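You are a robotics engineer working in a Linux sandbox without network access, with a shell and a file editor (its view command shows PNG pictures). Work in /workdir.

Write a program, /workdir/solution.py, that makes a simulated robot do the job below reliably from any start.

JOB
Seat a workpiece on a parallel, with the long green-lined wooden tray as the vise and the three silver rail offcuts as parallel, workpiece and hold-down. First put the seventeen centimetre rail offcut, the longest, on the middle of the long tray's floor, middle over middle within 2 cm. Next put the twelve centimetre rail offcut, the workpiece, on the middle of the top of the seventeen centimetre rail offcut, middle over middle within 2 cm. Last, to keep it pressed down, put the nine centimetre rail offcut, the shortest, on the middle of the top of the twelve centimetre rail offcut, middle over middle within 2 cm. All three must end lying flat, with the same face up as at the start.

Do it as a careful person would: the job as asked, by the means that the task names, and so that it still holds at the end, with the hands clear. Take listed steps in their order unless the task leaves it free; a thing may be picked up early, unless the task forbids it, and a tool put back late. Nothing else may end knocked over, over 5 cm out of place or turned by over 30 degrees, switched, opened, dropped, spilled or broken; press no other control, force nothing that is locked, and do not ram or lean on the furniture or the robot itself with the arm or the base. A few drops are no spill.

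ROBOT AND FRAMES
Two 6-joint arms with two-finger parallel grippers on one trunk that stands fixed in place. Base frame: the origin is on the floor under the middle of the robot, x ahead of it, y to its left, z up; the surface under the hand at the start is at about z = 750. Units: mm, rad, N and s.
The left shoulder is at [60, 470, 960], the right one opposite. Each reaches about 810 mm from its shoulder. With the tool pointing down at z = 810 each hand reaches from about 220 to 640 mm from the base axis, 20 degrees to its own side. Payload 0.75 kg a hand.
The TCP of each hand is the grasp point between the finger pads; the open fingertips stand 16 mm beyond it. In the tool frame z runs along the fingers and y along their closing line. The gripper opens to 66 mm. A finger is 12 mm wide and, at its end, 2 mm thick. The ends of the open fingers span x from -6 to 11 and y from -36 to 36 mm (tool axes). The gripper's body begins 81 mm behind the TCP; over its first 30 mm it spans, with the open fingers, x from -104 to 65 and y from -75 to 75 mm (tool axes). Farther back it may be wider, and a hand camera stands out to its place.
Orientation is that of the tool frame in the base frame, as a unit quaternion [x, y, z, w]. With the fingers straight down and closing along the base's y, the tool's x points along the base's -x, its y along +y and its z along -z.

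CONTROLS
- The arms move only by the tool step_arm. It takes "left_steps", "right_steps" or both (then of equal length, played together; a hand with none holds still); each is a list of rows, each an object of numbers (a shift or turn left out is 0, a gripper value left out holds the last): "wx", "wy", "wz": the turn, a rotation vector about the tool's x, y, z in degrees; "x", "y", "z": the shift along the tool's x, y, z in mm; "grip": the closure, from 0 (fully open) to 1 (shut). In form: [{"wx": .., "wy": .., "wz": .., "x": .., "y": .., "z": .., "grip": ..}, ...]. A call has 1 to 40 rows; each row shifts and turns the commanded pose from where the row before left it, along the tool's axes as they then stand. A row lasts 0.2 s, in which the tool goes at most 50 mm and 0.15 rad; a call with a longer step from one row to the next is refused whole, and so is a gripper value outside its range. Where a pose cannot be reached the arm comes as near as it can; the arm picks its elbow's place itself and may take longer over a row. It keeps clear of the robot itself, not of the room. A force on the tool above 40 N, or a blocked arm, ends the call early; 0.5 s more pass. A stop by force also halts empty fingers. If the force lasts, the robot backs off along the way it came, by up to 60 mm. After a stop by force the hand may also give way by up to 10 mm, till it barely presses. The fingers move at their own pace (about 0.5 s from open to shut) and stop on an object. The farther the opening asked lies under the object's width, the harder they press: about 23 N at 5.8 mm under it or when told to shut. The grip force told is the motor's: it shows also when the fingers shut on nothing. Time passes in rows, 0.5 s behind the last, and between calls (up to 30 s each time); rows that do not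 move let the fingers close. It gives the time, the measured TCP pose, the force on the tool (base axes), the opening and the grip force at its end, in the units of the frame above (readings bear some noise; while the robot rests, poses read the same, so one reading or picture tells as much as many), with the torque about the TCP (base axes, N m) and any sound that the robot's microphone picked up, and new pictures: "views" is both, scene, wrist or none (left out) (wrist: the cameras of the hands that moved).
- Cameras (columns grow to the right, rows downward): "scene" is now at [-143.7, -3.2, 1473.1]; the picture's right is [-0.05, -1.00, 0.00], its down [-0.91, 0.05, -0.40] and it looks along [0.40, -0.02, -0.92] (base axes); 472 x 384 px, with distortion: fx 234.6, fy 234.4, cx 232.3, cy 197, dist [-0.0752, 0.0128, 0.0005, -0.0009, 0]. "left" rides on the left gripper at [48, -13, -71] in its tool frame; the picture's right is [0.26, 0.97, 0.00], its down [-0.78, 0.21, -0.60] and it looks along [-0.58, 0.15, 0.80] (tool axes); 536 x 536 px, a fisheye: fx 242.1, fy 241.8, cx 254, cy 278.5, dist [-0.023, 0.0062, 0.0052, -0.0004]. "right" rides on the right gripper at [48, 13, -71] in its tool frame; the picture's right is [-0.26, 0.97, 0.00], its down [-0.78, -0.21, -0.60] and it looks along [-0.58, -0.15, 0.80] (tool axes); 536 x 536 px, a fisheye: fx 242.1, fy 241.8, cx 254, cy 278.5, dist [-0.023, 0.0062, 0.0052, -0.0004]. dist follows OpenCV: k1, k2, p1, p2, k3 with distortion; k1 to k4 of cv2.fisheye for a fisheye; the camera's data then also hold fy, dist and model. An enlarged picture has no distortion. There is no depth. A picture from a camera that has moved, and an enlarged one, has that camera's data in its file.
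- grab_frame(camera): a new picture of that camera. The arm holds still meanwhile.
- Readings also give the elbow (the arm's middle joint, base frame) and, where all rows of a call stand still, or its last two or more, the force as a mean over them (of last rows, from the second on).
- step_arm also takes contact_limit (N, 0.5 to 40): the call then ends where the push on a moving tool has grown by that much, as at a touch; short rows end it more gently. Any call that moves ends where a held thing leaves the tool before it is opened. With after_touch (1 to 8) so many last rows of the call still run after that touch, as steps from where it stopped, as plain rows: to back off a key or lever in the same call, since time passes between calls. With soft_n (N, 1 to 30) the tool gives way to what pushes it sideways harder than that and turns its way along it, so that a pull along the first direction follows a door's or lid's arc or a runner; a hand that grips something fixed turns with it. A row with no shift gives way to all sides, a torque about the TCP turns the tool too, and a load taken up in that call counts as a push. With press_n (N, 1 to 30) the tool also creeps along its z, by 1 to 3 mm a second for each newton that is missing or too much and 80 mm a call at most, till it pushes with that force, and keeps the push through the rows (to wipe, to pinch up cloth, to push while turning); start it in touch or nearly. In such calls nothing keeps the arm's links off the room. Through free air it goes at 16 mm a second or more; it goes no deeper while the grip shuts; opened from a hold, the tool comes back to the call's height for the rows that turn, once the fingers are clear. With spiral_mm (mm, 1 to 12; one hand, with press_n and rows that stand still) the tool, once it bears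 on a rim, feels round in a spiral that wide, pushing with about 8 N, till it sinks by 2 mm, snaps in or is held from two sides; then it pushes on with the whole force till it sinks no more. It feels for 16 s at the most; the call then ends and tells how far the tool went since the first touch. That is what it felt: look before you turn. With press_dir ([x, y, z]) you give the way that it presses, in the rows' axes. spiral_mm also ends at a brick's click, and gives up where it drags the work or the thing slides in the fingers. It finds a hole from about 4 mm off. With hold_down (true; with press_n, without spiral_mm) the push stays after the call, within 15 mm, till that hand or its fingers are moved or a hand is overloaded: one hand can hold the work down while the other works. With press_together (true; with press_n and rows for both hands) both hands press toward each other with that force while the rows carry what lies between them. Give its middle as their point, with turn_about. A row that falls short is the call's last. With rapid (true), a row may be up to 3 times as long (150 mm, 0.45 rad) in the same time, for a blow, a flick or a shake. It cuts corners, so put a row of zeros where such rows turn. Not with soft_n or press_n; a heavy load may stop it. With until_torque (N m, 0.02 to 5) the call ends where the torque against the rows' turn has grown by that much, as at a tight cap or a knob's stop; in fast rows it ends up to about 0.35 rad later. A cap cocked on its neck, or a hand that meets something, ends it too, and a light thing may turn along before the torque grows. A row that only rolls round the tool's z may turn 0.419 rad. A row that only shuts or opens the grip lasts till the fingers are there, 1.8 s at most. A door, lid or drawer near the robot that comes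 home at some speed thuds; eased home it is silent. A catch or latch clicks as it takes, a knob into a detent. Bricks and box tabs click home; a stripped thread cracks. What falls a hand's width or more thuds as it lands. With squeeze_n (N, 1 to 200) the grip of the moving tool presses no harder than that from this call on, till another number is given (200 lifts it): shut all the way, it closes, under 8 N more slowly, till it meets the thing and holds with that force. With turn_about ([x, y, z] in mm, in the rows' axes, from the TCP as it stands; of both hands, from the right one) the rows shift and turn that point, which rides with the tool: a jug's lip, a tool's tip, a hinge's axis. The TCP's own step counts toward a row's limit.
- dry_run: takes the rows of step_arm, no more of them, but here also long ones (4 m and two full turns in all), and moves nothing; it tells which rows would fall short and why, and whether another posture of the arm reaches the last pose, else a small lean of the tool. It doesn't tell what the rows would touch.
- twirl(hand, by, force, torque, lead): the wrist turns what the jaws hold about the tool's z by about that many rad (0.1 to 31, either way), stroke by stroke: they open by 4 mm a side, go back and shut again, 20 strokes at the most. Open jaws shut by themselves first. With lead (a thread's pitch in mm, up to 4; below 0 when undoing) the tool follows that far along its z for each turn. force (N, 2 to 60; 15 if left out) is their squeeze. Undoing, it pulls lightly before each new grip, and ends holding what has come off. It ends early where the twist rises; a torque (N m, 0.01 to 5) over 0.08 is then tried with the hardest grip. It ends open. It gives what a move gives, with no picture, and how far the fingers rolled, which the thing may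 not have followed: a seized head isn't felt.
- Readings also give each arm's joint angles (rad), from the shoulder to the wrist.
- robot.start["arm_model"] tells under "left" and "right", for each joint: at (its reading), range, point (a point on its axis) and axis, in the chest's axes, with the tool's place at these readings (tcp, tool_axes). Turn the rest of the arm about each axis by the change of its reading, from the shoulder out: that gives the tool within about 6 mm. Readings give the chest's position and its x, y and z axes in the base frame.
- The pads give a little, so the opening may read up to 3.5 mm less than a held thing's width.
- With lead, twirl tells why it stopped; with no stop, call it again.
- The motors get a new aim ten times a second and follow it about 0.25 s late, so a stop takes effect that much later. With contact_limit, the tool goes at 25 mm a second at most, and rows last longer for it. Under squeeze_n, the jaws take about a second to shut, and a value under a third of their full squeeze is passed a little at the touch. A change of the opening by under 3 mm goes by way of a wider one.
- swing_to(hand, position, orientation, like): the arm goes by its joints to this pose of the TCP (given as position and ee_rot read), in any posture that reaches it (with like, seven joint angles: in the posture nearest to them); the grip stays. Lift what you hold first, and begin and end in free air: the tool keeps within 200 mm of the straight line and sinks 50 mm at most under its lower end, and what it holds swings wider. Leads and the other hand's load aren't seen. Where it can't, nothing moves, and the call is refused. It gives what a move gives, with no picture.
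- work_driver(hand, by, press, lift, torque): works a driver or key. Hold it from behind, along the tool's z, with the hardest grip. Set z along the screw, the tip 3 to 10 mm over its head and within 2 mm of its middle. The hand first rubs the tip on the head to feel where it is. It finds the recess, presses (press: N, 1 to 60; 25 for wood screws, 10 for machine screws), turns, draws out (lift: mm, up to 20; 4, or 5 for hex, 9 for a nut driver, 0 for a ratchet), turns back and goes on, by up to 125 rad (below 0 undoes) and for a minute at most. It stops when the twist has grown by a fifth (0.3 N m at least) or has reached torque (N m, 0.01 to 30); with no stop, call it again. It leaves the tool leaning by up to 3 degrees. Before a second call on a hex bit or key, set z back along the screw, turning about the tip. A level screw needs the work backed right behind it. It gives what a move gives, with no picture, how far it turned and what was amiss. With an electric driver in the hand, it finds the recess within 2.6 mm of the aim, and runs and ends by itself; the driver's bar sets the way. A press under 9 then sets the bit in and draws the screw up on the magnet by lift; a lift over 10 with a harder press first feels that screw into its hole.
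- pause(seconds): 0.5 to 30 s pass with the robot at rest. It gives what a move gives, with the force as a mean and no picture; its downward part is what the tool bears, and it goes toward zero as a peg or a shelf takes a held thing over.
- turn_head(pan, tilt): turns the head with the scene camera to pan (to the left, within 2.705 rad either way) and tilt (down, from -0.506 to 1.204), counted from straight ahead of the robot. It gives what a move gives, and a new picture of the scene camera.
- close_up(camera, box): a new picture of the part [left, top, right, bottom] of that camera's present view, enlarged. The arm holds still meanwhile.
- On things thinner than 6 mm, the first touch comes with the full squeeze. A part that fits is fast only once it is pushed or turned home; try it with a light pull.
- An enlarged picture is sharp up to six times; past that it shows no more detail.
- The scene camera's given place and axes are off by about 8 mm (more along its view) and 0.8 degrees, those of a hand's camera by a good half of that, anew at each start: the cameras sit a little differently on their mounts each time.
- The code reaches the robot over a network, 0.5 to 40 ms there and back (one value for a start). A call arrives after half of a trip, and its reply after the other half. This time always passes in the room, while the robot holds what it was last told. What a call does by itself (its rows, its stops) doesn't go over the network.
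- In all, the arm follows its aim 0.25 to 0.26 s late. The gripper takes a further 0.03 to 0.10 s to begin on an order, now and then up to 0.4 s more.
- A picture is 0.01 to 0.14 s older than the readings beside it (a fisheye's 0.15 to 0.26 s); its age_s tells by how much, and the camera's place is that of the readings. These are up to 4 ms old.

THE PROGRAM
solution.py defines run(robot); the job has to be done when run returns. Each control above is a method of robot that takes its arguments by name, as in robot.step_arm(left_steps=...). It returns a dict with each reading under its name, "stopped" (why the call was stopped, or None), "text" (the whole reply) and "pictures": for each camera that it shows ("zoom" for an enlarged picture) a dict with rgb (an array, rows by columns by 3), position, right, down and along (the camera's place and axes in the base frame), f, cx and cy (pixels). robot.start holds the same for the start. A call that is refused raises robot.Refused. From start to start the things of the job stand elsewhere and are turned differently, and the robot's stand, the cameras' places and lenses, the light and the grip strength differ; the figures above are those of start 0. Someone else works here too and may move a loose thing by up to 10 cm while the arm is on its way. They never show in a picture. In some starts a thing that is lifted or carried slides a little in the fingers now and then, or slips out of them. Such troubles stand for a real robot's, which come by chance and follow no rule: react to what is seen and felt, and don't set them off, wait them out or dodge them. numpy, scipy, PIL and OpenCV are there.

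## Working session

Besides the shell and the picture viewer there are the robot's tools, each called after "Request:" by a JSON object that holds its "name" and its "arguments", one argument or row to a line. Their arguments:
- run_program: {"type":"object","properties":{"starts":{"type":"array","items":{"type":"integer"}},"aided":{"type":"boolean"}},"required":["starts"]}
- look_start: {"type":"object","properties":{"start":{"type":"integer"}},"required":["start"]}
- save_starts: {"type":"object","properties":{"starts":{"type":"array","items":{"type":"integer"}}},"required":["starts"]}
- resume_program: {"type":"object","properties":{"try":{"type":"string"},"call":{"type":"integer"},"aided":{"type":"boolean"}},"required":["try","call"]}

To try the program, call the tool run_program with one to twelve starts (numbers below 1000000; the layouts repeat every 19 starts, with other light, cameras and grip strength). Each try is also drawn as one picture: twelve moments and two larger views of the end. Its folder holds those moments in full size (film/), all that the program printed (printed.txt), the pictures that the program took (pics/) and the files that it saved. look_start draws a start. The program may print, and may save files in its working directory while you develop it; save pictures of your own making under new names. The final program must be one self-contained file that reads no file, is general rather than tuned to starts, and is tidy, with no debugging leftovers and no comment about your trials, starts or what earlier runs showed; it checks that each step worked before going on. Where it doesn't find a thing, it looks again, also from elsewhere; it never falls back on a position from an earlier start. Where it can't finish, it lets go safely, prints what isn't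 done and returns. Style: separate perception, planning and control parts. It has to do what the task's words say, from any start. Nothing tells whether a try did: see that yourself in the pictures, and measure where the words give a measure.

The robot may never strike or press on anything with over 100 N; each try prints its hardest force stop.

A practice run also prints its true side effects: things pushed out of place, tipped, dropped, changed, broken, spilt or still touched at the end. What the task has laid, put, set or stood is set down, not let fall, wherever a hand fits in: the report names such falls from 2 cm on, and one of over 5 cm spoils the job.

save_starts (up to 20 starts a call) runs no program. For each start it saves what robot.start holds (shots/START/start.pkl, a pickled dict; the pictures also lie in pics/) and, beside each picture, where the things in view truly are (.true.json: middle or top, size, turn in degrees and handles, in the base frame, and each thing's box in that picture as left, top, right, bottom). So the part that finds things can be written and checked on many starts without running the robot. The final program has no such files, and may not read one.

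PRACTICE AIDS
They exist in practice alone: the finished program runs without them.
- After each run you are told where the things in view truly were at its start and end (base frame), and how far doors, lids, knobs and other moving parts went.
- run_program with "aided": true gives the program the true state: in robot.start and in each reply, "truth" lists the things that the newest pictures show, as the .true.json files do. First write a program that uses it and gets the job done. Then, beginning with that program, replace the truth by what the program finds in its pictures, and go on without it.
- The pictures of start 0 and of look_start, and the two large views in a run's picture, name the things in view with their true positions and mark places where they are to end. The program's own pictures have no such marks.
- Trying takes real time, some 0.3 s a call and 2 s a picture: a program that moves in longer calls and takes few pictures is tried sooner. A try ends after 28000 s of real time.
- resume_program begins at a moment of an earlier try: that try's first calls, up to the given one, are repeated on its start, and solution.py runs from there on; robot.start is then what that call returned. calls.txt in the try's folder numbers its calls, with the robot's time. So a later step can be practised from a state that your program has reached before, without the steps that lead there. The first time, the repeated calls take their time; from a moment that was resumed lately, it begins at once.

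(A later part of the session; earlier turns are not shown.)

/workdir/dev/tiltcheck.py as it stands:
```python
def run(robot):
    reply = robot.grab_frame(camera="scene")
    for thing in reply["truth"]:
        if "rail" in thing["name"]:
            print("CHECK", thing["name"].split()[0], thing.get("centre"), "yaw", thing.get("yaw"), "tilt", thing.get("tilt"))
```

Request:
{"name": "run_program", "arguments": {
  "starts": [124,125,126,127,128,129,130,131,132,133,134,135],
  "aided": false
}}

```text
start 124: the program ran to its end; ended at 271 s after 178 calls; force stops 0; side effects: none; picture: runs/063_start124/film.png
truly, at the start (base frame, mm): seventeen centimetre rail offcut middle [300.0, 1.0, 763.0], turned 0.0 degrees; capture tray top [469.0, 74.0, 755.0], turned -2.0 degrees; twelve centimetre rail offcut middle [433.0, -310.0, 763.0], turned -90.0 degrees; nine centimetre rail offcut middle [297.0, 158.0, 763.0], turned -90.0 degrees; capture tray middle [469.0, 74.0, 758.0], turned -2.0 degrees; clock minutes button middle [571.0, -159.0, 771.0], slid to -0.0 (shut 0.0, open 3.0); eraser middle [565.0, -85.0, 756.0], turned -15.0 degrees; clock rocker middle [619.0, -220.0, 813.0], turned to -6.0 degrees (shut -6.0, open 6.0); chess clock middle [613.0, -220.0, 779.0], turned -90.0 degrees; score card middle [610.0, 10.0, 750.0], turned -86.0 degrees; sponge middle [600.0, 315.0, 766.0]
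truly, at the end (base frame, mm): seventeen centimetre rail offcut middle [471.0, 71.0, 768.0], turned -3.0 degrees; capture tray top [469.0, 74.0, 755.0], turned -2.0 degrees; twelve centimetre rail offcut middle [474.0, 68.0, 793.0], turned -3.0 degrees; nine centimetre rail offcut middle [474.0, 66.0, 818.0], turned -3.0 degrees; weighing tray middle [480.0, 470.0, 758.0], turned -90.0 degrees; kitchen scale tare button middle [614.0, 415.0, 769.0], slid to -0.0 (shut 0.0, open 2.0); sponge middle [600.0, 315.0, 766.0]; clock rocker middle [619.0, -220.0, 813.0], turned to -6.0 degrees (shut -6.0, open 6.0); clock start button middle [571.0, -198.0, 771.0], slid to -0.0 (shut 0.0, open 3.0); black king middle [658.0, -513.0, 834.0], turned -96.0 degrees; chess clock middle [613.0, -220.0, 779.0], turned -90.0 degrees
truly, parts that move: clock minutes button slides from 0 (shut) to 3 (open) mm: -0 at the start, -0 to -0 on the way, -0 at the end; clock rocker turns from -6 (shut) to 6 (open) degrees: -6 at the start, -6 to -6 on the way, -6 at the end; clock power switch slides from 0 (shut) to 14 (open) mm: 14 at the start, 14 to 14 on the way, 14 at the end; clock reset button slides from 0 (shut) to 3 (open) mm: -0 at the start, -0 to -0 on the way, -0 at the end; clock start button slides from 0 (shut) to 3 (open) mm: -0 at the start, -0 to -0 on the way, -0 at the end; kitchen scale tare button slides from 0 (shut) to 2 (open) mm: -0 at the start, -0 to -0 on the way, -0 at the end; ink pad lid turns from 0 (shut) to 130 (open) degrees: -0 at the start, -0 to -0 on the way, -0 at the end; battery lid turns from 0 (shut) to 88 (open) degrees: -0 at the start, -0 to -0 on the way, -0 at the end
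The three rails are stacked in the middle of the tray.

start 125: the program ran to its end; ended at 224 s after 145 calls; force stops 0; side effects: none; picture: runs/063_start125/film.png
truly, at the start (base frame, mm): seventeen centimetre rail offcut middle [232.0, 87.0, 763.0], turned 0.0 degrees; capture tray top [368.0, -45.0, 755.0], turned -163.0 degrees; twelve centimetre rail offcut middle [383.0, -283.0, 763.0], turned -90.0 degrees; nine centimetre rail offcut middle [292.0, 246.0, 763.0], turned -90.0 degrees; capture tray middle [368.0, -45.0, 758.0], turned -163.0 degrees; clock minutes button middle [521.0, -209.0, 771.0], slid to -0.0 (shut 0.0, open 3.0); eraser middle [515.0, -135.0, 756.0], turned -15.0 degrees; clock start button middle [521.0, -248.0, 771.0], slid to -0.0 (shut 0.0, open 3.0); clock rocker middle [569.0, -270.0, 813.0], turned to -6.0 degrees (shut -6.0, open 6.0); clock reset button middle [521.0, -287.0, 771.0], slid to -0.0 (shut 0.0, open 3.0); chess clock middle [563.0, -270.0, 779.0], turned -90.0 degrees; score card middle [560.0, -40.0, 750.0], turned -86.0 degrees; clock power switch middle [521.0, -335.0, 772.0], slid to 14.0 (shut 0.0, open 14.0); battery lid middle [610.0, -270.0, 778.0], turned to -0.0 degrees (shut 0.0, open 88.0); pencil middle [635.0, -40.0, 754.0], turned -96.0 degrees; sponge middle [550.0, 265.0, 766.0]
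truly, at the end (base frame, mm): seventeen centimetre rail offcut middle [369.0, -43.0, 768.0], turned 17.0 degrees; capture tray top [368.0, -45.0, 755.0], turned -163.0 degrees; twelve centimetre rail offcut middle [368.0, -43.0, 793.0], turned 18.0 degrees; nine centimetre rail offcut middle [369.0, -46.0, 818.0], turned 18.0 degrees; weighing tray middle [430.0, 420.0, 758.0], turned -90.0 degrees; clock reset button middle [521.0, -287.0, 771.0], slid to -0.0 (shut 0.0, open 3.0); clock rocker middle [569.0, -270.0, 813.0], turned to -6.0 degrees (shut -6.0, open 6.0); clock start button middle [521.0, -248.0, 771.0], slid to -0.0 (shut 0.0, open 3.0); kitchen scale tare button middle [564.0, 365.0, 769.0], slid to -0.0 (shut 0.0, open 2.0); sponge middle [550.0, 265.0, 766.0]; clock minutes button middle [521.0, -209.0, 771.0], slid to -0.0 (shut 0.0, open 3.0); chess clock middle [563.0, -270.0, 779.0], turned -90.0 degrees; black king middle [608.0, -563.0, 834.0], turned -96.0 degrees; eraser middle [515.0, -135.0, 756.0], turned -15.0 degrees; kitchen scale middle [650.0, 420.0, 759.0], turned -90.0 degrees; black pawn middle [663.0, -512.0, 813.0], turned -90.0 degrees
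truly, parts that move: clock minutes button slides from 0 (shut) to 3 (open) mm: -0 at the start, -0 to -0 on the way, -0 at the end; clock start button slides from 0 (shut) to 3 (open) mm: -0 at the start, -0 to -0 on the way, -0 at the end; clock rocker turns from -6 (shut) to 6 (open) degrees: -6 at the start, -6 to -6 on the way, -6 at the end; clock reset button slides from 0 (shut) to 3 (open) mm: -0 at the start, -0 to -0 on the way, -0 at the end; clock power switch slides from 0 (shut) to 14 (open) mm: 14 at the start, 14 to 14 on the way, 14 at the end; battery lid turns from 0 (shut) to 88 (open) degrees: -0 at the start, -0 to -0 on the way, -0 at the end; kitchen scale tare button slides from 0 (shut) to 2 (open) mm: -0 at the start, -0 to -0 on the way, -0 at the end; battery lid catch slides from 0 (shut) to 9 (open) mm: 0 at the start, 0 to 0 on the way, 0 at the end
The three rails are stacked in the middle of the tray.

start 126: the program ran to its end; ended at 501 s after 293 calls; force stops 1, the hardest at 40 N; side effects: none; picture: runs/063_start126/film.png
truly, at the start (base frame, mm): seventeen centimetre rail offcut middle [290.0, -101.0, 763.0], turned 0.0 degrees; capture tray top [434.0, -44.0, 755.0], turned -175.0 degrees; twelve centimetre rail offcut middle [314.0, -300.0, 763.0], turned -90.0 degrees; nine centimetre rail offcut middle [427.0, 140.0, 763.0], turned -90.0 degrees; capture tray middle [434.0, -44.0, 758.0], turned -175.0 degrees; clock reset button middle [571.0, -287.0, 771.0], slid to -0.0 (shut 0.0, open 3.0); clock minutes button middle [571.0, -209.0, 771.0], slid to -0.0 (shut 0.0, open 3.0); clock rocker middle [619.0, -270.0, 813.0], turned to -6.0 degrees (shut -6.0, open 6.0); eraser middle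 [565.0, -135.0, 756.0], turned -15.0 degrees; chess clock middle [613.0, -270.0, 779.0], turned -90.0 degrees; battery lid middle [660.0, -270.0, 778.0], turned to -0.0 degrees (shut 0.0, open 88.0); score card middle [610.0, -40.0, 750.0], turned -86.0 degrees
truly, at the end (base frame, mm): seventeen centimetre rail offcut middle [435.0, -45.0, 768.0], turned -176.0 degrees; capture tray top [434.0, -44.0, 755.0], turned -175.0 degrees; twelve centimetre rail offcut middle [437.0, -44.0, 793.0], turned -175.0 degrees; nine centimetre rail offcut middle [436.0, -46.0, 818.0], turned -174.0 degrees; weighing tray middle [480.0, 420.0, 758.0], turned -90.0 degrees; clock start button middle [571.0, -248.0, 771.0], slid to -0.0 (shut 0.0, open 3.0); kitchen scale tare button middle [614.0, 365.0, 769.0], slid to -0.0 (shut 0.0, open 2.0); clock rocker middle [619.0, -270.0, 813.0], turned to -6.0 degrees (shut -6.0, open 6.0); sponge middle [600.0, 265.0, 766.0]; clock minutes button middle [571.0, -209.0, 771.0], slid to -0.0 (shut 0.0, open 3.0); chess clock middle [613.0, -270.0, 779.0], turned -90.0 degrees; black king middle [658.0, -563.0, 834.0], turned -96.0 degrees
truly, parts that move: clock reset button slides from 0 (shut) to 3 (open) mm: -0 at the start, -0 to -0 on the way, -0 at the end; clock minutes button slides from 0 (shut) to 3 (open) mm: -0 at the start, -0 to -0 on the way, -0 at the end; clock rocker turns from -6 (shut) to 6 (open) degrees: -6 at the start, -6 to -6 on the way, -6 at the end; battery lid turns from 0 (shut) to 88 (open) degrees: -0 at the start, -0 to -0 on the way, -0 at the end; clock start button slides from 0 (shut) to 3 (open) mm: -0 at the start, -0 to -0 on the way, -0 at the end; clock power switch slides from 0 (shut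) to 14 (open) mm: 14 at the start, 14 to 14 on the way, 14 at the end; kitchen scale tare button slides from 0 (shut) to 2 (open) mm: -0 at the start, -0 to -0 on the way, -0 at the end; ink pad lid turns from 0 (shut) to 130 (open) degrees: -0 at the start, -0 to -0 on the way, -0 at the end
Setback: the right arm was stopped (stopped in row 5 (right hand): the held thing left the tool; the commanded pose is now the measured one).
Setback: the rail lies elsewhere now.
Setback: the right arm was stopped (stopped in row 3 (right hand): the force on the tool passed its limit at 40 N (the readings are from after the stop); the commanded pose is now the measured one).
Setback: the right arm was stopped (stopped in row 15 (right hand): the held thing left the tool; the commanded pose is now the measured one).
The three rails are stacked in the middle of the tray.
Not confirmed: that a rail which fell has the same face up; its faces look alike.

start 127: the program ran to its end; ended at 230 s after 148 calls; force stops 0; side effects: none; picture: runs/063_start127/film.png
truly, at the start (base frame, mm): seventeen centimetre rail offcut middle [336.0, -73.0, 763.0], turned 0.0 degrees; capture tray top [435.0, 20.0, 755.0], turned -176.0 degrees; twelve centimetre rail offcut middle [307.0, -211.0, 763.0], turned -90.0 degrees; nine centimetre rail offcut middle [412.0, 352.0, 763.0], turned -90.0 degrees; capture tray middle [435.0, 20.0, 758.0], turned -176.0 degrees; sponge middle [600.0, 315.0, 766.0]; score card middle [610.0, 10.0, 750.0], turned -86.0 degrees; eraser middle [565.0, -85.0, 756.0], turned -15.0 degrees; clock rocker middle [619.0, -220.0, 813.0], turned to -6.0 degrees (shut -6.0, open 6.0); weighing tray middle [480.0, 470.0, 758.0], turned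 -90.0 degrees; rubber stamp middle [720.0, 140.0, 789.0], turned -80.0 degrees; chess clock middle [613.0, -220.0, 779.0], turned -90.0 degrees; pencil middle [685.0, 10.0, 754.0], turned -96.0 degrees; battery lid middle [660.0, -220.0, 778.0], turned to -0.0 degrees (shut 0.0, open 88.0)
truly, at the end (base frame, mm): seventeen centimetre rail offcut middle [436.0, 18.0, 768.0], turned 4.0 degrees; capture tray top [435.0, 20.0, 755.0], turned -176.0 degrees; twelve centimetre rail offcut middle [437.0, 18.0, 793.0], turned -176.0 degrees; nine centimetre rail offcut middle [437.0, 16.0, 818.0], turned -176.0 degrees; weighing tray middle [480.0, 470.0, 758.0], turned -90.0 degrees; kitchen scale tare button middle [614.0, 415.0, 769.0], slid to -0.0 (shut 0.0, open 2.0); sponge middle [600.0, 315.0, 766.0]; clock reset button middle [571.0, -237.0, 771.0], slid to -0.0 (shut 0.0, open 3.0); clock rocker middle [619.0, -220.0, 813.0], turned to -6.0 degrees (shut -6.0, open 6.0); clock start button middle [571.0, -198.0, 771.0], slid to -0.0 (shut 0.0, open 3.0); black king middle [658.0, -513.0, 834.0], turned -96.0 degrees; chess clock middle [613.0, -220.0, 779.0], turned -90.0 degrees; clock minutes button middle [571.0, -159.0, 771.0], slid to -0.0 (shut 0.0, open 3.0)
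truly, parts that move: clock rocker turns from -6 (shut) to 6 (open) degrees: -6 at the start, -6 to -6 on the way, -6 at the end; battery lid turns from 0 (shut) to 88 (open) degrees: -0 at the start, -0 to -0 on the way, -0 at the end; clock power switch slides from 0 (shut) to 14 (open) mm: 14 at the start, 14 to 14 on the way, 14 at the end; clock reset button slides from 0 (shut) to 3 (open) mm: -0 at the start, -0 to -0 on the way, -0 at the end; clock start button slides from 0 (shut) to 3 (open) mm: -0 at the start, -0 to -0 on the way, -0 at the end; kitchen scale tare button slides from 0 (shut) to 2 (open) mm: -0 at the start, -0 to -0 on the way, -0 at the end; ink pad lid turns from 0 (shut) to 130 (open) degrees: -0 at the start, -0 to -0 on the way, -0 at the end; clock minutes button slides from 0 (shut) to 3 (open) mm: -0 at the start, -0 to -0 on the way, -0 at the end
The three rails are stacked in the middle of the tray.

start 128: the program ran to its end; ended at 220 s after 132 calls; force stops 0; side effects: none; picture: runs/063_start128/film.png
truly, at the start (base frame, mm): seventeen centimetre rail offcut middle [254.0, -118.0, 763.0], turned 0.0 degrees; capture tray top [400.0, 37.0, 755.0], turned 176.0 degrees; twelve centimetre rail offcut middle [412.0, -351.0, 763.0], turned -90.0 degrees; nine centimetre rail offcut middle [308.0, 205.0, 763.0], turned -90.0 degrees; capture tray middle [400.0, 37.0, 758.0], turned 176.0 degrees; clock minutes button middle [521.0, -259.0, 771.0], slid to -0.0 (shut 0.0, open 3.0); eraser middle [515.0, -185.0, 756.0], turned -15.0 degrees; clock start button middle [521.0, -298.0, 771.0], slid to -0.0 (shut 0.0, open 3.0); clock rocker middle [569.0, -320.0, 813.0], turned to -6.0 degrees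 (shut -6.0, open 6.0); clock reset button middle [521.0, -337.0, 771.0], slid to -0.0 (shut 0.0, open 3.0); sponge middle [550.0, 215.0, 766.0]; chess clock middle [563.0, -320.0, 779.0], turned -90.0 degrees; score card middle [560.0, -90.0, 750.0], turned -86.0 degrees; battery lid middle [610.0, -320.0, 778.0], turned to -0.0 degrees (shut 0.0, open 88.0); weighing tray middle [430.0, 370.0, 758.0], turned -90.0 degrees; pencil middle [635.0, -90.0, 754.0], turned -96.0 degrees
truly, at the end (base frame, mm): seventeen centimetre rail offcut middle [401.0, 38.0, 768.0], turned 176.0 degrees; capture tray top [400.0, 37.0, 755.0], turned 176.0 degrees; twelve centimetre rail offcut middle [403.0, 36.0, 793.0], turned 175.0 degrees; nine centimetre rail offcut middle [402.0, 37.0, 818.0], turned 176.0 degrees; weighing tray middle [430.0, 370.0, 758.0], turned -90.0 degrees; clock reset button middle [521.0, -337.0, 771.0], slid to -0.0 (shut 0.0, open 3.0); clock rocker middle [569.0, -320.0, 813.0], turned to -6.0 degrees (shut -6.0, open 6.0); clock start button middle [521.0, -298.0, 771.0], slid to -0.0 (shut 0.0, open 3.0); clock minutes button middle [521.0, -259.0, 771.0], slid to -0.0 (shut 0.0, open 3.0); kitchen scale tare button middle [564.0, 315.0, 769.0], slid to -0.0 (shut 0.0, open 2.0); chess clock middle [563.0, -320.0, 779.0], turned -90.0 degrees; sponge middle [550.0, 215.0, 766.0]; battery lid middle [610.0, -320.0, 778.0], turned to -0.0 degrees (shut 0.0, open 88.0); eraser middle [515.0, -185.0, 756.0], turned -15.0 degrees; black king middle [608.0, -613.0, 834.0], turned -96.0 degrees; kitchen scale middle [650.0, 370.0, 759.0], turned -90.0 degrees
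truly, parts that move: clock minutes button slides from 0 (shut) to 3 (open) mm: -0 at the start, -0 to -0 on the way, -0 at the end; clock start button slides from 0 (shut) to 3 (open) mm: -0 at the start, -0 to -0 on the way, -0 at the end; clock rocker turns from -6 (shut) to 6 (open) degrees: -6 at the start, -6 to -6 on the way, -6 at the end; clock reset button slides from 0 (shut) to 3 (open) mm: -0 at the start, -0 to -0 on the way, -0 at the end; battery lid turns from 0 (shut) to 88 (open) degrees: -0 at the start, -0 to -0 on the way, -0 at the end; kitchen scale tare button slides from 0 (shut) to 2 (open) mm: -0 at the start, -0 to -0 on the way, -0 at the end; clock power switch slides from 0 (shut) to 14 (open) mm: 14 at the start, 14 to 14 on the way, 14 at the end; battery lid catch slides from 0 (shut) to 9 (open) mm: 0 at the start, 0 to 0 on the way, 0 at the end
The three rails are stacked in the middle of the tray.

start 129: the program ran to its end; ended at 235 s after 149 calls; force stops 0; side effects: none; picture: runs/063_start129/film.png
truly, at the start (base frame, mm): seventeen centimetre rail offcut middle [274.0, 26.0, 763.0], turned 0.0 degrees; capture tray top [379.0, 26.0, 755.0], turned -7.0 degrees; twelve centimetre rail offcut middle [274.0, -198.0, 763.0], turned -90.0 degrees; nine centimetre rail offcut middle [284.0, 243.0, 763.0], turned -90.0 degrees; clock minutes button middle [521.0, -159.0, 771.0], slid to -0.0 (shut 0.0, open 3.0); eraser middle [515.0, -85.0, 756.0], turned -15.0 degrees; clock start button middle [521.0, -198.0, 771.0], slid to -0.0 (shut 0.0, open 3.0); clock rocker middle [569.0, -220.0, 813.0], turned to -6.0 degrees (shut -6.0, open 6.0); clock reset button middle [521.0, -237.0,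 771.0], slid to -0.0 (shut 0.0, open 3.0); capture tray middle [379.0, 26.0, 758.0], turned -7.0 degrees; sponge middle [550.0, 315.0, 766.0]; chess clock middle [563.0, -220.0, 779.0], turned -90.0 degrees; score card middle [560.0, 10.0, 750.0], turned -86.0 degrees; battery lid middle [610.0, -220.0, 778.0], turned to -0.0 degrees (shut 0.0, open 88.0); weighing tray middle [430.0, 470.0, 758.0], turned -90.0 degrees; pencil middle [635.0, 10.0, 754.0], turned -96.0 degrees
truly, at the end (base frame, mm): seventeen centimetre rail offcut middle [379.0, 25.0, 768.0], turned -6.0 degrees; capture tray top [379.0, 26.0, 755.0], turned -7.0 degrees; twelve centimetre rail offcut middle [379.0, 25.0, 793.0], turned -7.0 degrees; nine centimetre rail offcut middle [377.0, 25.0, 818.0], turned -6.0 degrees; weighing tray middle [430.0, 470.0, 758.0], turned -90.0 degrees; kitchen scale tare button middle [564.0, 415.0, 769.0], slid to -0.0 (shut 0.0, open 2.0); sponge middle [550.0, 315.0, 766.0]; clock reset button middle [521.0, -237.0, 771.0], slid to -0.0 (shut 0.0, open 3.0); clock rocker middle [569.0, -220.0, 813.0], turned to -6.0 degrees (shut -6.0, open 6.0); black king middle [608.0, -513.0, 834.0], turned -96.0 degrees; chess clock middle [563.0, -220.0, 779.0], turned -90.0 degrees; black pawn middle [663.0, -462.0, 813.0], turned -90.0 degrees; battery lid middle [610.0, -220.0, 778.0], turned to -0.0 degrees (shut 0.0, open 88.0); kitchen scale middle [650.0, 470.0, 759.0], turned -90.0 degrees
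truly, parts that move: clock minutes button slides from 0 (shut) to 3 (open) mm: -0 at the start, -0 to -0 on the way, -0 at the end; clock start button slides from 0 (shut) to 3 (open) mm: -0 at the start, -0 to -0 on the way, -0 at the end; clock rocker turns from -6 (shut) to 6 (open) degrees: -6 at the start, -6 to -6 on the way, -6 at the end; clock reset button slides from 0 (shut) to 3 (open) mm: -0 at the start, -0 to -0 on the way, -0 at the end; battery lid turns from 0 (shut) to 88 (open) degrees: -0 at the start, -0 to -0 on the way, -0 at the end; clock power switch slides from 0 (shut) to 14 (open) mm: 14 at the start, 14 to 14 on the way, 14 at the end; battery lid catch slides from 0 (shut) to 9 (open) mm: 0 at the start, 0 to 0 on the way, 0 at the end; kitchen scale tare button slides from 0 (shut) to 2 (open) mm: -0 at the start, -0 to -0 on the way, -0 at the end
Setback: the rail is not seen under the hand.
The three rails are stacked in the middle of the tray.

start 130: the program ran to its end; ended at 225 s after 161 calls; force stops 0; side effects: none; picture: runs/063_start130/film.png
truly, at the start (base frame, mm): seventeen centimetre rail offcut middle [206.0, -70.0, 763.0], turned 0.0 degrees; capture tray top [330.0, -50.0, 755.0], turned 0.0 degrees; twelve centimetre rail offcut middle [283.0, -377.0, 763.0], turned -90.0 degrees; nine centimetre rail offcut middle [382.0, 171.0, 763.0], turned -90.0 degrees; clock rocker middle [519.0, -320.0, 813.0], turned to -6.0 degrees (shut -6.0, open 6.0); capture tray middle [330.0, -50.0, 758.0], turned 0.0 degrees; clock reset button middle [471.0, -337.0, 771.0], slid to -0.0 (shut 0.0, open 3.0); clock power switch middle [471.0, -385.0, 772.0], slid to 14.0 (shut 0.0, open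 14.0); clock start button middle [471.0, -298.0, 771.0], slid to -0.0 (shut 0.0, open 3.0); clock minutes button middle [471.0, -259.0, 771.0], slid to -0.0 (shut 0.0, open 3.0); chess clock middle [513.0, -320.0, 779.0], turned -90.0 degrees; battery lid catch middle [566.0, -358.0, 781.0], slid to 0.0 (shut 0.0, open 9.0); battery lid middle [560.0, -320.0, 778.0], turned to -0.0 degrees (shut 0.0, open 88.0); sponge middle [500.0, 215.0, 766.0]; eraser middle [465.0, -185.0, 756.0], turned -15.0 degrees; score card middle [510.0, -90.0, 750.0], turned -86.0 degrees
truly, at the end (base frame, mm): seventeen centimetre rail offcut middle [330.0, -52.0, 768.0], turned 0.0 degrees; capture tray top [330.0, -50.0, 755.0], turned 0.0 degrees; twelve centimetre rail offcut middle [331.0, -50.0, 793.0], turned 0.0 degrees; nine centimetre rail offcut middle [329.0, -52.0, 818.0], turned 180.0 degrees; weighing tray middle [380.0, 370.0, 758.0], turned -90.0 degrees; clock rocker middle [519.0, -320.0, 813.0], turned to -6.0 degrees (shut -6.0, open 6.0); clock start button middle [471.0, -298.0, 771.0], slid to -0.0 (shut 0.0, open 3.0); clock minutes button middle [471.0, -259.0, 771.0], slid to -0.0 (shut 0.0, open 3.0); kitchen scale tare button middle [514.0, 315.0, 769.0], slid to -0.0 (shut 0.0, open 2.0); chess clock middle [513.0, -320.0, 779.0], turned -90.0 degrees; battery lid middle [560.0, -320.0, 778.0], turned to -0.0 degrees (shut 0.0, open 88.0); sponge middle [500.0, 215.0, 766.0]; eraser middle [465.0, -185.0, 756.0], turned -15.0 degrees; black king middle [558.0, -613.0, 834.0], turned -96.0 degrees; kitchen scale middle [600.0, 370.0, 759.0], turned -90.0 degrees; black pawn middle [613.0, -562.0, 813.0], turned -90.0 degrees
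truly, parts that move: clock rocker turns from -6 (shut) to 6 (open) degrees: -6 at the start, -6 to -6 on the way, -6 at the end; clock reset button slides from 0 (shut) to 3 (open) mm: -0 at the start, -0 to -0 on the way, -0 at the end; clock power switch slides from 0 (shut) to 14 (open) mm: 14 at the start, 14 to 14 on the way, 14 at the end; clock start button slides from 0 (shut) to 3 (open) mm: -0 at the start, -0 to -0 on the way, -0 at the end; clock minutes button slides from 0 (shut) to 3 (open) mm: -0 at the start, -0 to -0 on the way, -0 at the end; battery lid catch slides from 0 (shut) to 9 (open) mm: 0 at the start, 0 to 0 on the way, 0 at the end; battery lid turns from 0 (shut) to 88 (open) degrees: -0 at the start, -0 to -0 on the way, -0 at the end; kitchen scale tare button slides from 0 (shut) to 2 (open) mm: -0 at the start, -0 to -0 on the way, -0 at the end
The three rails are stacked in the middle of the tray.

start 131: the program ran to its end; ended at 213 s after 137 calls; force stops 0; side effects: none; picture: runs/063_start131/film.png
truly, at the start (base frame, mm): seventeen centimetre rail offcut middle [288.0, -83.0, 763.0], turned 0.0 degrees; capture tray top [380.0, 0.0, 755.0], turned 0.0 degrees; twelve centimetre rail offcut middle [403.0, -174.0, 763.0], turned -90.0 degrees; nine centimetre rail offcut middle [423.0, 239.0, 763.0], turned -90.0 degrees; clock rocker middle [569.0, -270.0, 813.0], turned to -6.0 degrees (shut -6.0, open 6.0); capture tray middle [380.0, 0.0, 758.0], turned 0.0 degrees; clock minutes button middle [521.0, -209.0, 771.0], slid to -0.0 (shut 0.0, open 3.0); clock start button middle [521.0, -248.0, 771.0], slid to -0.0 (shut 0.0, open 3.0); clock reset button middle [521.0, -287.0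, 771.0], slid to -0.0 (shut 0.0, open 3.0); clock power switch middle [521.0, -335.0, 772.0], slid to 14.0 (shut 0.0, open 14.0); eraser middle [515.0, -135.0, 756.0], turned -15.0 degrees; chess clock middle [563.0, -270.0, 779.0], turned -90.0 degrees; battery lid middle [610.0, -270.0, 778.0], turned to -0.0 degrees (shut 0.0, open 88.0); battery lid catch middle [616.0, -308.0, 781.0], slid to 0.0 (shut 0.0, open 9.0); sponge middle [550.0, 265.0, 766.0]; score card middle [560.0, -40.0, 750.0], turned -86.0 degrees
truly, at the end (base frame, mm): seventeen centimetre rail offcut middle [383.0, 0.0, 768.0], turned 1.0 degrees; capture tray top [380.0, 0.0, 755.0], turned 0.0 degrees; twelve centimetre rail offcut middle [383.0, 2.0, 793.0], turned 1.0 degrees; nine centimetre rail offcut middle [383.0, 2.0, 818.0], turned -180.0 degrees; weighing tray middle [430.0, 420.0, 758.0], turned -90.0 degrees; clock rocker middle [569.0, -270.0, 813.0], turned to -6.0 degrees (shut -6.0, open 6.0); kitchen scale tare button middle [564.0, 365.0, 769.0], slid to -0.0 (shut 0.0, open 2.0); clock start button middle [521.0, -248.0, 771.0], slid to -0.0 (shut 0.0, open 3.0); sponge middle [550.0, 265.0, 766.0]; clock minutes button middle [521.0, -209.0, 771.0], slid to -0.0 (shut 0.0, open 3.0); chess clock middle [563.0, -270.0, 779.0], turned -90.0 degrees; black king middle [608.0, -563.0, 834.0], turned -96.0 degrees; battery lid middle [610.0, -270.0, 778.0], turned to -0.0 degrees (shut 0.0, open 88.0); black pawn middle [663.0, -512.0, 813.0], turned -90.0 degrees; kitchen scale middle [650.0, 420.0, 759.0], turned -90.0 degrees; eraser middle [515.0, -135.0, 756.0], turned -15.0 degrees
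truly, parts that move: clock rocker turns from -6 (shut) to 6 (open) degrees: -6 at the start, -6 to -6 on the way, -6 at the end; clock minutes button slides from 0 (shut) to 3 (open) mm: -0 at the start, -0 to -0 on the way, -0 at the end; clock start button slides from 0 (shut) to 3 (open) mm: -0 at the start, -0 to -0 on the way, -0 at the end; clock reset button slides from 0 (shut) to 3 (open) mm: -0 at the start, -0 to -0 on the way, -0 at the end; clock power switch slides from 0 (shut) to 14 (open) mm: 14 at the start, 14 to 14 on the way, 14 at the end; battery lid turns from 0 (shut) to 88 (open) degrees: -0 at the start, -0 to -0 on the way, -0 at the end; battery lid catch slides from 0 (shut) to 9 (open) mm: 0 at the start, 0 to 0 on the way, 0 at the end; kitchen scale tare button slides from 0 (shut) to 2 (open) mm: -0 at the start, -0 to -0 on the way, -0 at the end
The three rails are stacked in the middle of the tray.

start 132: the program ran to its end; ended at 288 s after 182 calls; force stops 0; side effects: none; picture: runs/063_start132/film.png
truly, at the start (base frame, mm): seventeen centimetre rail offcut middle [405.0, -33.0, 763.0], turned 0.0 degrees; capture tray top [530.0, 50.0, 755.0], turned 0.0 degrees; twelve centimetre rail offcut middle [531.0, -223.0, 763.0], turned -90.0 degrees; nine centimetre rail offcut middle [405.0, 319.0, 763.0], turned -90.0 degrees; capture tray middle [530.0, 50.0, 758.0], turned 0.0 degrees; clock minutes button middle [671.0, -159.0, 771.0], slid to -0.0 (shut 0.0, open 3.0); eraser middle [665.0, -85.0, 756.0], turned -15.0 degrees; clock rocker middle [719.0, -220.0, 813.0], turned to -6.0 degrees (shut -6.0, open 6.0); chess clock middle [713.0, -220.0, 779.0], turned -90.0 degrees;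 score card middle [710.0, 10.0, 750.0], turned -86.0 degrees
truly, at the end (base frame, mm): seventeen centimetre rail offcut middle [532.0, 51.0, 768.0], turned 0.0 degrees; capture tray top [530.0, 50.0, 755.0], turned 0.0 degrees; twelve centimetre rail offcut middle [532.0, 54.0, 793.0], turned 0.0 degrees; nine centimetre rail offcut middle [532.0, 55.0, 818.0], turned 0.0 degrees; weighing tray middle [580.0, 470.0, 758.0], turned -90.0 degrees
truly, parts that move: clock minutes button slides from 0 (shut) to 3 (open) mm: -0 at the start, -0 to -0 on the way, -0 at the end; clock rocker turns from -6 (shut) to 6 (open) degrees: -6 at the start, -6 to -6 on the way, -6 at the end; ink pad lid turns from 0 (shut) to 130 (open) degrees: -0 at the start, -0 to -0 on the way, -0 at the end; clock start button slides from 0 (shut) to 3 (open) mm: -0 at the start, -0 to -0 on the way, -0 at the end; clock reset button slides from 0 (shut) to 3 (open) mm: -0 at the start, -0 to -0 on the way, -0 at the end; clock power switch slides from 0 (shut) to 14 (open) mm: 14 at the start, 14 to 14 on the way, 14 at the end
The three rails are stacked in the middle of the tray.

start 133: the program ran to its end; ended at 197 s after 126 calls; force stops 0; side effects: none; picture: runs/063_start133/film.png
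truly, at the start (base frame, mm): seventeen centimetre rail offcut middle [246.0, 83.0, 763.0], turned 0.0 degrees; capture tray top [373.0, -53.0, 755.0], turned 3.0 degrees; twelve centimetre rail offcut middle [285.0, -267.0, 763.0], turned -90.0 degrees; nine centimetre rail offcut middle [333.0, 343.0, 763.0], turned -90.0 degrees; capture tray middle [373.0, -53.0, 758.0], turned 3.0 degrees; sponge middle [550.0, 265.0, 766.0]; weighing tray middle [430.0, 420.0, 758.0], turned -90.0 degrees; kitchen scale tare button middle [564.0, 365.0, 769.0], slid to -0.0 (shut 0.0, open 2.0); eraser middle [515.0, -135.0, 756.0], turned -15.0 degrees; clock minutes button middle [521.0, -209.0, 771.0], slid to -0.0 (shut 0.0, open 3.0); score card middle [560.0, -40.0, 750.0], turned -86.0 degrees; clock start button middle [521.0, -248.0, 771.0], slid to -0.0 (shut 0.0, open 3.0); rubber stamp middle [670.0, 90.0, 789.0], turned -80.0 degrees; kitchen scale middle [650.0, 420.0, 759.0], turned -90.0 degrees; clock rocker middle [569.0, -270.0, 813.0], turned to -6.0 degrees (shut -6.0, open 6.0); chess clock middle [563.0, -270.0, 779.0], turned -90.0 degrees
truly, at the end (base frame, mm): seventeen centimetre rail offcut middle [374.0, -51.0, 768.0], turned 3.0 degrees; capture tray top [373.0, -53.0, 755.0], turned 3.0 degrees; twelve centimetre rail offcut middle [375.0, -51.0, 793.0], turned 3.0 degrees; nine centimetre rail offcut middle [373.0, -53.0, 818.0], turned 3.0 degrees; weighing tray middle [430.0, 420.0, 758.0], turned -90.0 degrees; clock rocker middle [569.0, -270.0, 813.0], turned to -6.0 degrees (shut -6.0, open 6.0); kitchen scale tare button middle [564.0, 365.0, 769.0], slid to -0.0 (shut 0.0, open 2.0); clock start button middle [521.0, -248.0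, 771.0], slid to -0.0 (shut 0.0, open 3.0); sponge middle [550.0, 265.0, 766.0]; chess clock middle [563.0, -270.0, 779.0], turned -90.0 degrees; black king middle [608.0, -563.0, 834.0], turned -96.0 degrees; eraser middle [515.0, -135.0, 756.0], turned -15.0 degrees; black pawn middle [663.0, -512.0, 813.0], turned -90.0 degrees; kitchen scale middle [650.0, 420.0, 759.0], turned -90.0 degrees
truly, parts that move: kitchen scale tare button slides from 0 (shut) to 2 (open) mm: -0 at the start, -0 to -0 on the way, -0 at the end; clock minutes button slides from 0 (shut) to 3 (open) mm: -0 at the start, -0 to -0 on the way, -0 at the end; clock start button slides from 0 (shut) to 3 (open) mm: -0 at the start, -0 to -0 on the way, -0 at the end; clock rocker turns from -6 (shut) to 6 (open) degrees: -6 at the start, -6 to -6 on the way, -6 at the end; battery lid turns from 0 (shut) to 88 (open) degrees: -0 at the start, -0 to -0 on the way, -0 at the end; clock power switch slides from 0 (shut) to 14 (open) mm: 14 at the start, 14 to 14 on the way, 14 at the end; clock reset button slides from 0 (shut) to 3 (open) mm: -0 at the start, -0 to -0 on the way, -0 at the end; battery lid catch slides from 0 (shut) to 9 (open) mm: 0 at the start, 0 to 0 on the way, 0 at the end
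The three rails are stacked in the middle of the tray.

start 134: the program ran to its end; ended at 208 s after 134 calls; force stops 0; side effects: none; picture: runs/063_start134/film.png
truly, at the start (base frame, mm): seventeen centimetre rail offcut middle [243.0, -123.0, 763.0], turned 0.0 degrees; capture tray top [333.0, -27.0, 755.0], turned -180.0 degrees; twelve centimetre rail offcut middle [384.0, -399.0, 763.0], turned -90.0 degrees; nine centimetre rail offcut middle [405.0, 224.0, 763.0], turned -90.0 degrees; clock rocker middle [569.0, -320.0, 813.0], turned to -6.0 degrees (shut -6.0, open 6.0); clock reset button middle [521.0, -337.0, 771.0], slid to -0.0 (shut 0.0, open 3.0); clock power switch middle [521.0, -385.0, 772.0], slid to 14.0 (shut 0.0, open 14.0); clock start button middle [521.0, -298.0, 771.0], slid to -0.0 (shut 0.0, open 3.0); capture tray middle [333.0, -27.0, 758.0], turned -180.0 degrees; chess clock middle [563.0, -320.0, 779.0], turned -90.0 degrees; clock minutes button middle [521.0, -259.0, 771.0], slid to -0.0 (shut 0.0, open 3.0); battery lid catch middle [616.0, -358.0, 781.0], slid to 0.0 (shut 0.0, open 9.0); battery lid middle [610.0, -320.0, 778.0], turned to -0.0 degrees (shut 0.0, open 88.0); eraser middle [515.0, -185.0, 756.0], turned -15.0 degrees; sponge middle [550.0, 215.0, 766.0]; black pawn middle [663.0, -562.0, 813.0], turned -90.0 degrees
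truly, at the end (base frame, mm): seventeen centimetre rail offcut middle [335.0, -25.0, 768.0], turned 0.0 degrees; capture tray top [334.0, -27.0, 755.0], turned -180.0 degrees; twelve centimetre rail offcut middle [336.0, -24.0, 793.0], turned 0.0 degrees; nine centimetre rail offcut middle [336.0, -25.0, 818.0], turned -180.0 degrees; weighing tray middle [430.0, 370.0, 758.0], turned -90.0 degrees; clock rocker middle [569.0, -320.0, 813.0], turned to -6.0 degrees (shut -6.0, open 6.0); kitchen scale tare button middle [564.0, 315.0, 769.0], slid to -0.0 (shut 0.0, open 2.0); chess clock middle [563.0, -320.0, 779.0], turned -90.0 degrees; sponge middle [550.0, 215.0, 766.0]; eraser middle [515.0, -185.0, 756.0], turned -15.0 degrees; black king middle [608.0, -613.0, 834.0], turned -96.0 degrees; kitchen scale middle [650.0, 370.0, 759.0], turned -90.0 degrees
truly, parts that move: clock rocker turns from -6 (shut) to 6 (open) degrees: -6 at the start, -6 to -6 on the way, -6 at the end; clock reset button slides from 0 (shut) to 3 (open) mm: -0 at the start, -0 to -0 on the way, -0 at the end; clock power switch slides from 0 (shut) to 14 (open) mm: 14 at the start, 14 to 14 on the way, 14 at the end; clock start button slides from 0 (shut) to 3 (open) mm: -0 at the start, -0 to -0 on the way, -0 at the end; clock minutes button slides from 0 (shut) to 3 (open) mm: -0 at the start, -0 to -0 on the way, -0 at the end; battery lid catch slides from 0 (shut) to 9 (open) mm: 0 at the start, 0 to 0 on the way, 0 at the end; battery lid turns from 0 (shut) to 88 (open) degrees: -0 at the start, -0 to -0 on the way, -0 at the end; kitchen scale tare button slides from 0 (shut) to 2 (open) mm: -0 at the start, -0 to -0 on the way, -0 at the end
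The three rails are stacked in the middle of the tray.

start 135: the program ran to its end; ended at 274 s after 173 calls; force stops 0; side effects: none; picture: runs/063_start135/film.png
truly, at the start (base frame, mm): seventeen centimetre rail offcut middle [323.0, -74.0, 763.0], turned 0.0 degrees; capture tray top [491.0, -25.0, 755.0], turned -2.0 degrees; twelve centimetre rail offcut middle [404.0, -244.0, 763.0], turned -90.0 degrees; nine centimetre rail offcut middle [432.0, 181.0, 763.0], turned -90.0 degrees; eraser middle [565.0, -185.0, 756.0], turned -15.0 degrees; capture tray middle [491.0, -25.0, 758.0], turned -2.0 degrees; clock minutes button middle [571.0, -259.0, 771.0], slid to -0.0 (shut 0.0, open 3.0); clock start button middle [571.0, -298.0, 771.0], slid to -0.0 (shut 0.0, open 3.0); clock reset button middle [571.0, -337.0, 771.0], slid to -0.0 (shut 0.0, open 3.0); clock rocker middle [619.0, -320.0, 813.0], turned to -6.0 degrees (shut -6.0, open 6.0); score card middle [610.0, -90.0, 750.0], turned -86.0 degrees; chess clock middle [613.0, -320.0, 779.0], turned -90.0 degrees; pencil middle [685.0, -90.0, 754.0], turned -96.0 degrees; sponge middle [600.0, 215.0, 766.0]; weighing tray middle [480.0, 370.0, 758.0], turned -90.0 degrees; black queen middle [775.0, -170.0, 788.0], turned -90.0 degrees
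truly, at the end (base frame, mm): seventeen centimetre rail offcut middle [492.0, -24.0, 768.0], turned -2.0 degrees; capture tray top [491.0, -25.0, 755.0], turned -2.0 degrees; twelve centimetre rail offcut middle [493.0, -25.0, 793.0], turned 178.0 degrees; nine centimetre rail offcut middle [494.0, -28.0, 818.0], turned 179.0 degrees; weighing tray middle [480.0, 370.0, 758.0], turned -90.0 degrees; clock rocker middle [619.0, -320.0, 813.0], turned to -6.0 degrees (shut -6.0, open 6.0); chess clock middle [613.0, -320.0, 779.0], turned -90.0 degrees; kitchen scale tare button middle [614.0, 315.0, 769.0], slid to -0.0 (shut 0.0, open 2.0); eraser middle [565.0, -185.0, 756.0], turned -15.0 degrees; sponge middle [600.0, 215.0, 766.0]; battery lid middle [660.0, -320.0, 778.0], turned to -0.0 degrees (shut 0.0, open 88.0)
truly, parts that move: clock minutes button slides from 0 (shut) to 3 (open) mm: -0 at the start, -0 to -0 on the way, -0 at the end; clock start button slides from 0 (shut) to 3 (open) mm: -0 at the start, -0 to -0 on the way, -0 at the end; clock reset button slides from 0 (shut) to 3 (open) mm: -0 at the start, -0 to -0 on the way, -0 at the end; clock rocker turns from -6 (shut) to 6 (open) degrees: -6 at the start, -6 to -6 on the way, -6 at the end; kitchen scale tare button slides from 0 (shut) to 2 (open) mm: -0 at the start, -0 to -0 on the way, -0 at the end; clock power switch slides from 0 (shut) to 14 (open) mm: 14 at the start, 14 to 14 on the way, 14 at the end; ink pad lid turns from 0 (shut) to 130 (open) degrees: -0 at the start, -0 to -0 on the way, -0 at the end; battery lid turns from 0 (shut) to 88 (open) degrees: -0 at the start, -0 to -0 on the way, -0 at the end
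The three rails are stacked in the middle of the tray.
```

```bash
cd /workdir; cp dev/tiltcheck.py solution.py; tail -n 1 runs/063_start126/calls.txt; P=runs/063_start126/pics; ls $P/*.png | xargs -n1 basename | sed 's/.png//' | tr '\n' ' '; echo; grep -v step_arm runs/063_start126/calls.txt | tr '\n' ';'
```

```text
293 500.6 s step_arm
000_left 000_right 000_scene 008_scene 009_zoom 010_zoom 011_zoom 014_right 016_right 021_right 026_right 031_right 046_right 048_right 051_right 053_right 056_right 061_right 067_right 070_right 073_right 078_right 081_right 088_right 094_right 096_right 099_right 125_right 127_right 130_right 135_right 138_right 143_right 148_right 158_right 160_right 163_scene 164_zoom 165_zoom 166_zoom 170_right 175_right 181_right 187_right 189_right 209_right 213_right 216_right 221_right 226_right 230_right 233_right 245_right 248_right 254_right 257_right 259_right 263_right 269_right 271_right 275_right 287_right 292_left 295_left 299_left 303_left 307_left 313_left 315_left 318_left 320_left 332_left 
2 4.3 s swing_to;5 8.2 s swing_to;7 10.6 s turn_head;8 10.6 s close_up;9 12.4 s close_up;10 13.7 s close_up;15 23.1 s dry_run;19 28.5 s dry_run;34 53.7 s swing_to;46 74.6 s dry_run;52 88.1 s swing_to;59 101.3 s dry_run;63 111.6 s dry_run;83 142.4 s swing_to;99 172.7 s swing_to;106 187.1 s dry_run;110 197.1 s dry_run;126 225.6 s swing_to;133 241.3 s swing_to;134 242.3 s turn_head;135 242.3 s close_up;136 242.4 s close_up;137 242.4 s close_up;138 243.8 s dry_run;177 303.8 s dry_run;181 310.0 s dry_run;213 366.4 s dry_run;218 377.4 s dry_run;250 427.9 s swing_to;256 439.3 s dry_run;260 446.8 s dry_run;292 499.5 s swing_to;
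```

Request:
{"name": "resume_program", "arguments": {
  "try": "063_start126",
  "call": 293,
  "aided": true
}}

```text
start 126: the program ran to its end; ended at 501 s after 1 calls; force stops 1, the hardest at 40 N; side effects: none; picture: runs/064_start126/film.png
truly, at the start (base frame, mm): seventeen centimetre rail offcut middle [290.0, -101.0, 763.0], turned 0.0 degrees; capture tray top [434.0, -44.0, 755.0], turned -175.0 degrees; twelve centimetre rail offcut middle [314.0, -300.0, 763.0], turned -90.0 degrees; nine centimetre rail offcut middle [427.0, 140.0, 763.0], turned -90.0 degrees; capture tray middle [434.0, -44.0, 758.0], turned -175.0 degrees; clock reset button middle [571.0, -287.0, 771.0], slid to -0.0 (shut 0.0, open 3.0); clock minutes button middle [571.0, -209.0, 771.0], slid to -0.0 (shut 0.0, open 3.0); clock rocker middle [619.0, -270.0, 813.0], turned to -6.0 degrees (shut -6.0, open 6.0); eraser middle [565.0, -135.0, 756.0], turned -15.0 degrees; chess clock middle [613.0, -270.0, 779.0], turned -90.0 degrees; battery lid middle [660.0, -270.0, 778.0], turned to -0.0 degrees (shut 0.0, open 88.0); score card middle [610.0, -40.0, 750.0], turned -86.0 degrees
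truly, at the end (base frame, mm): seventeen centimetre rail offcut middle [435.0, -45.0, 768.0], turned -176.0 degrees; capture tray top [434.0, -44.0, 755.0], turned -175.0 degrees; twelve centimetre rail offcut middle [437.0, -44.0, 793.0], turned -175.0 degrees; nine centimetre rail offcut middle [436.0, -46.0, 818.0], turned -174.0 degrees; weighing tray middle [480.0, 420.0, 758.0], turned -90.0 degrees; clock rocker middle [619.0, -270.0, 813.0], turned to -6.0 degrees (shut -6.0, open 6.0); sponge middle [600.0, 265.0, 766.0]; chess clock middle [613.0, -270.0, 779.0], turned -90.0 degrees; black king middle [658.0, -563.0, 834.0], turned -96.0 degrees
truly, parts that move: clock reset button slides from 0 (shut) to 3 (open) mm: -0 at the start, -0 to -0 on the way, -0 at the end; clock minutes button slides from 0 (shut) to 3 (open) mm: -0 at the start, -0 to -0 on the way, -0 at the end; clock rocker turns from -6 (shut) to 6 (open) degrees: -6 at the start, -6 to -6 on the way, -6 at the end; battery lid turns from 0 (shut) to 88 (open) degrees: -0 at the start, -0 to -0 on the way, -0 at the end; ink pad lid turns from 0 (shut) to 130 (open) degrees: -0 at the start, -0 to -0 on the way, -0 at the end
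CHECK seventeen [435.0, -45.0, 768.0] yaw -176.0 tilt 0
CHECK twelve [437.0, -44.0, 793.0] yaw -175.0 tilt 0
CHECK nine [436.0, -46.0, 818.0] yaw -174.0 tilt 0
```

```bash
cd /workdir; cp dev/final_v16.py solution.py; md5sum solution.py
```

```text
efed2d61b4e8f126f704a37d61c024a7  solution.py
```

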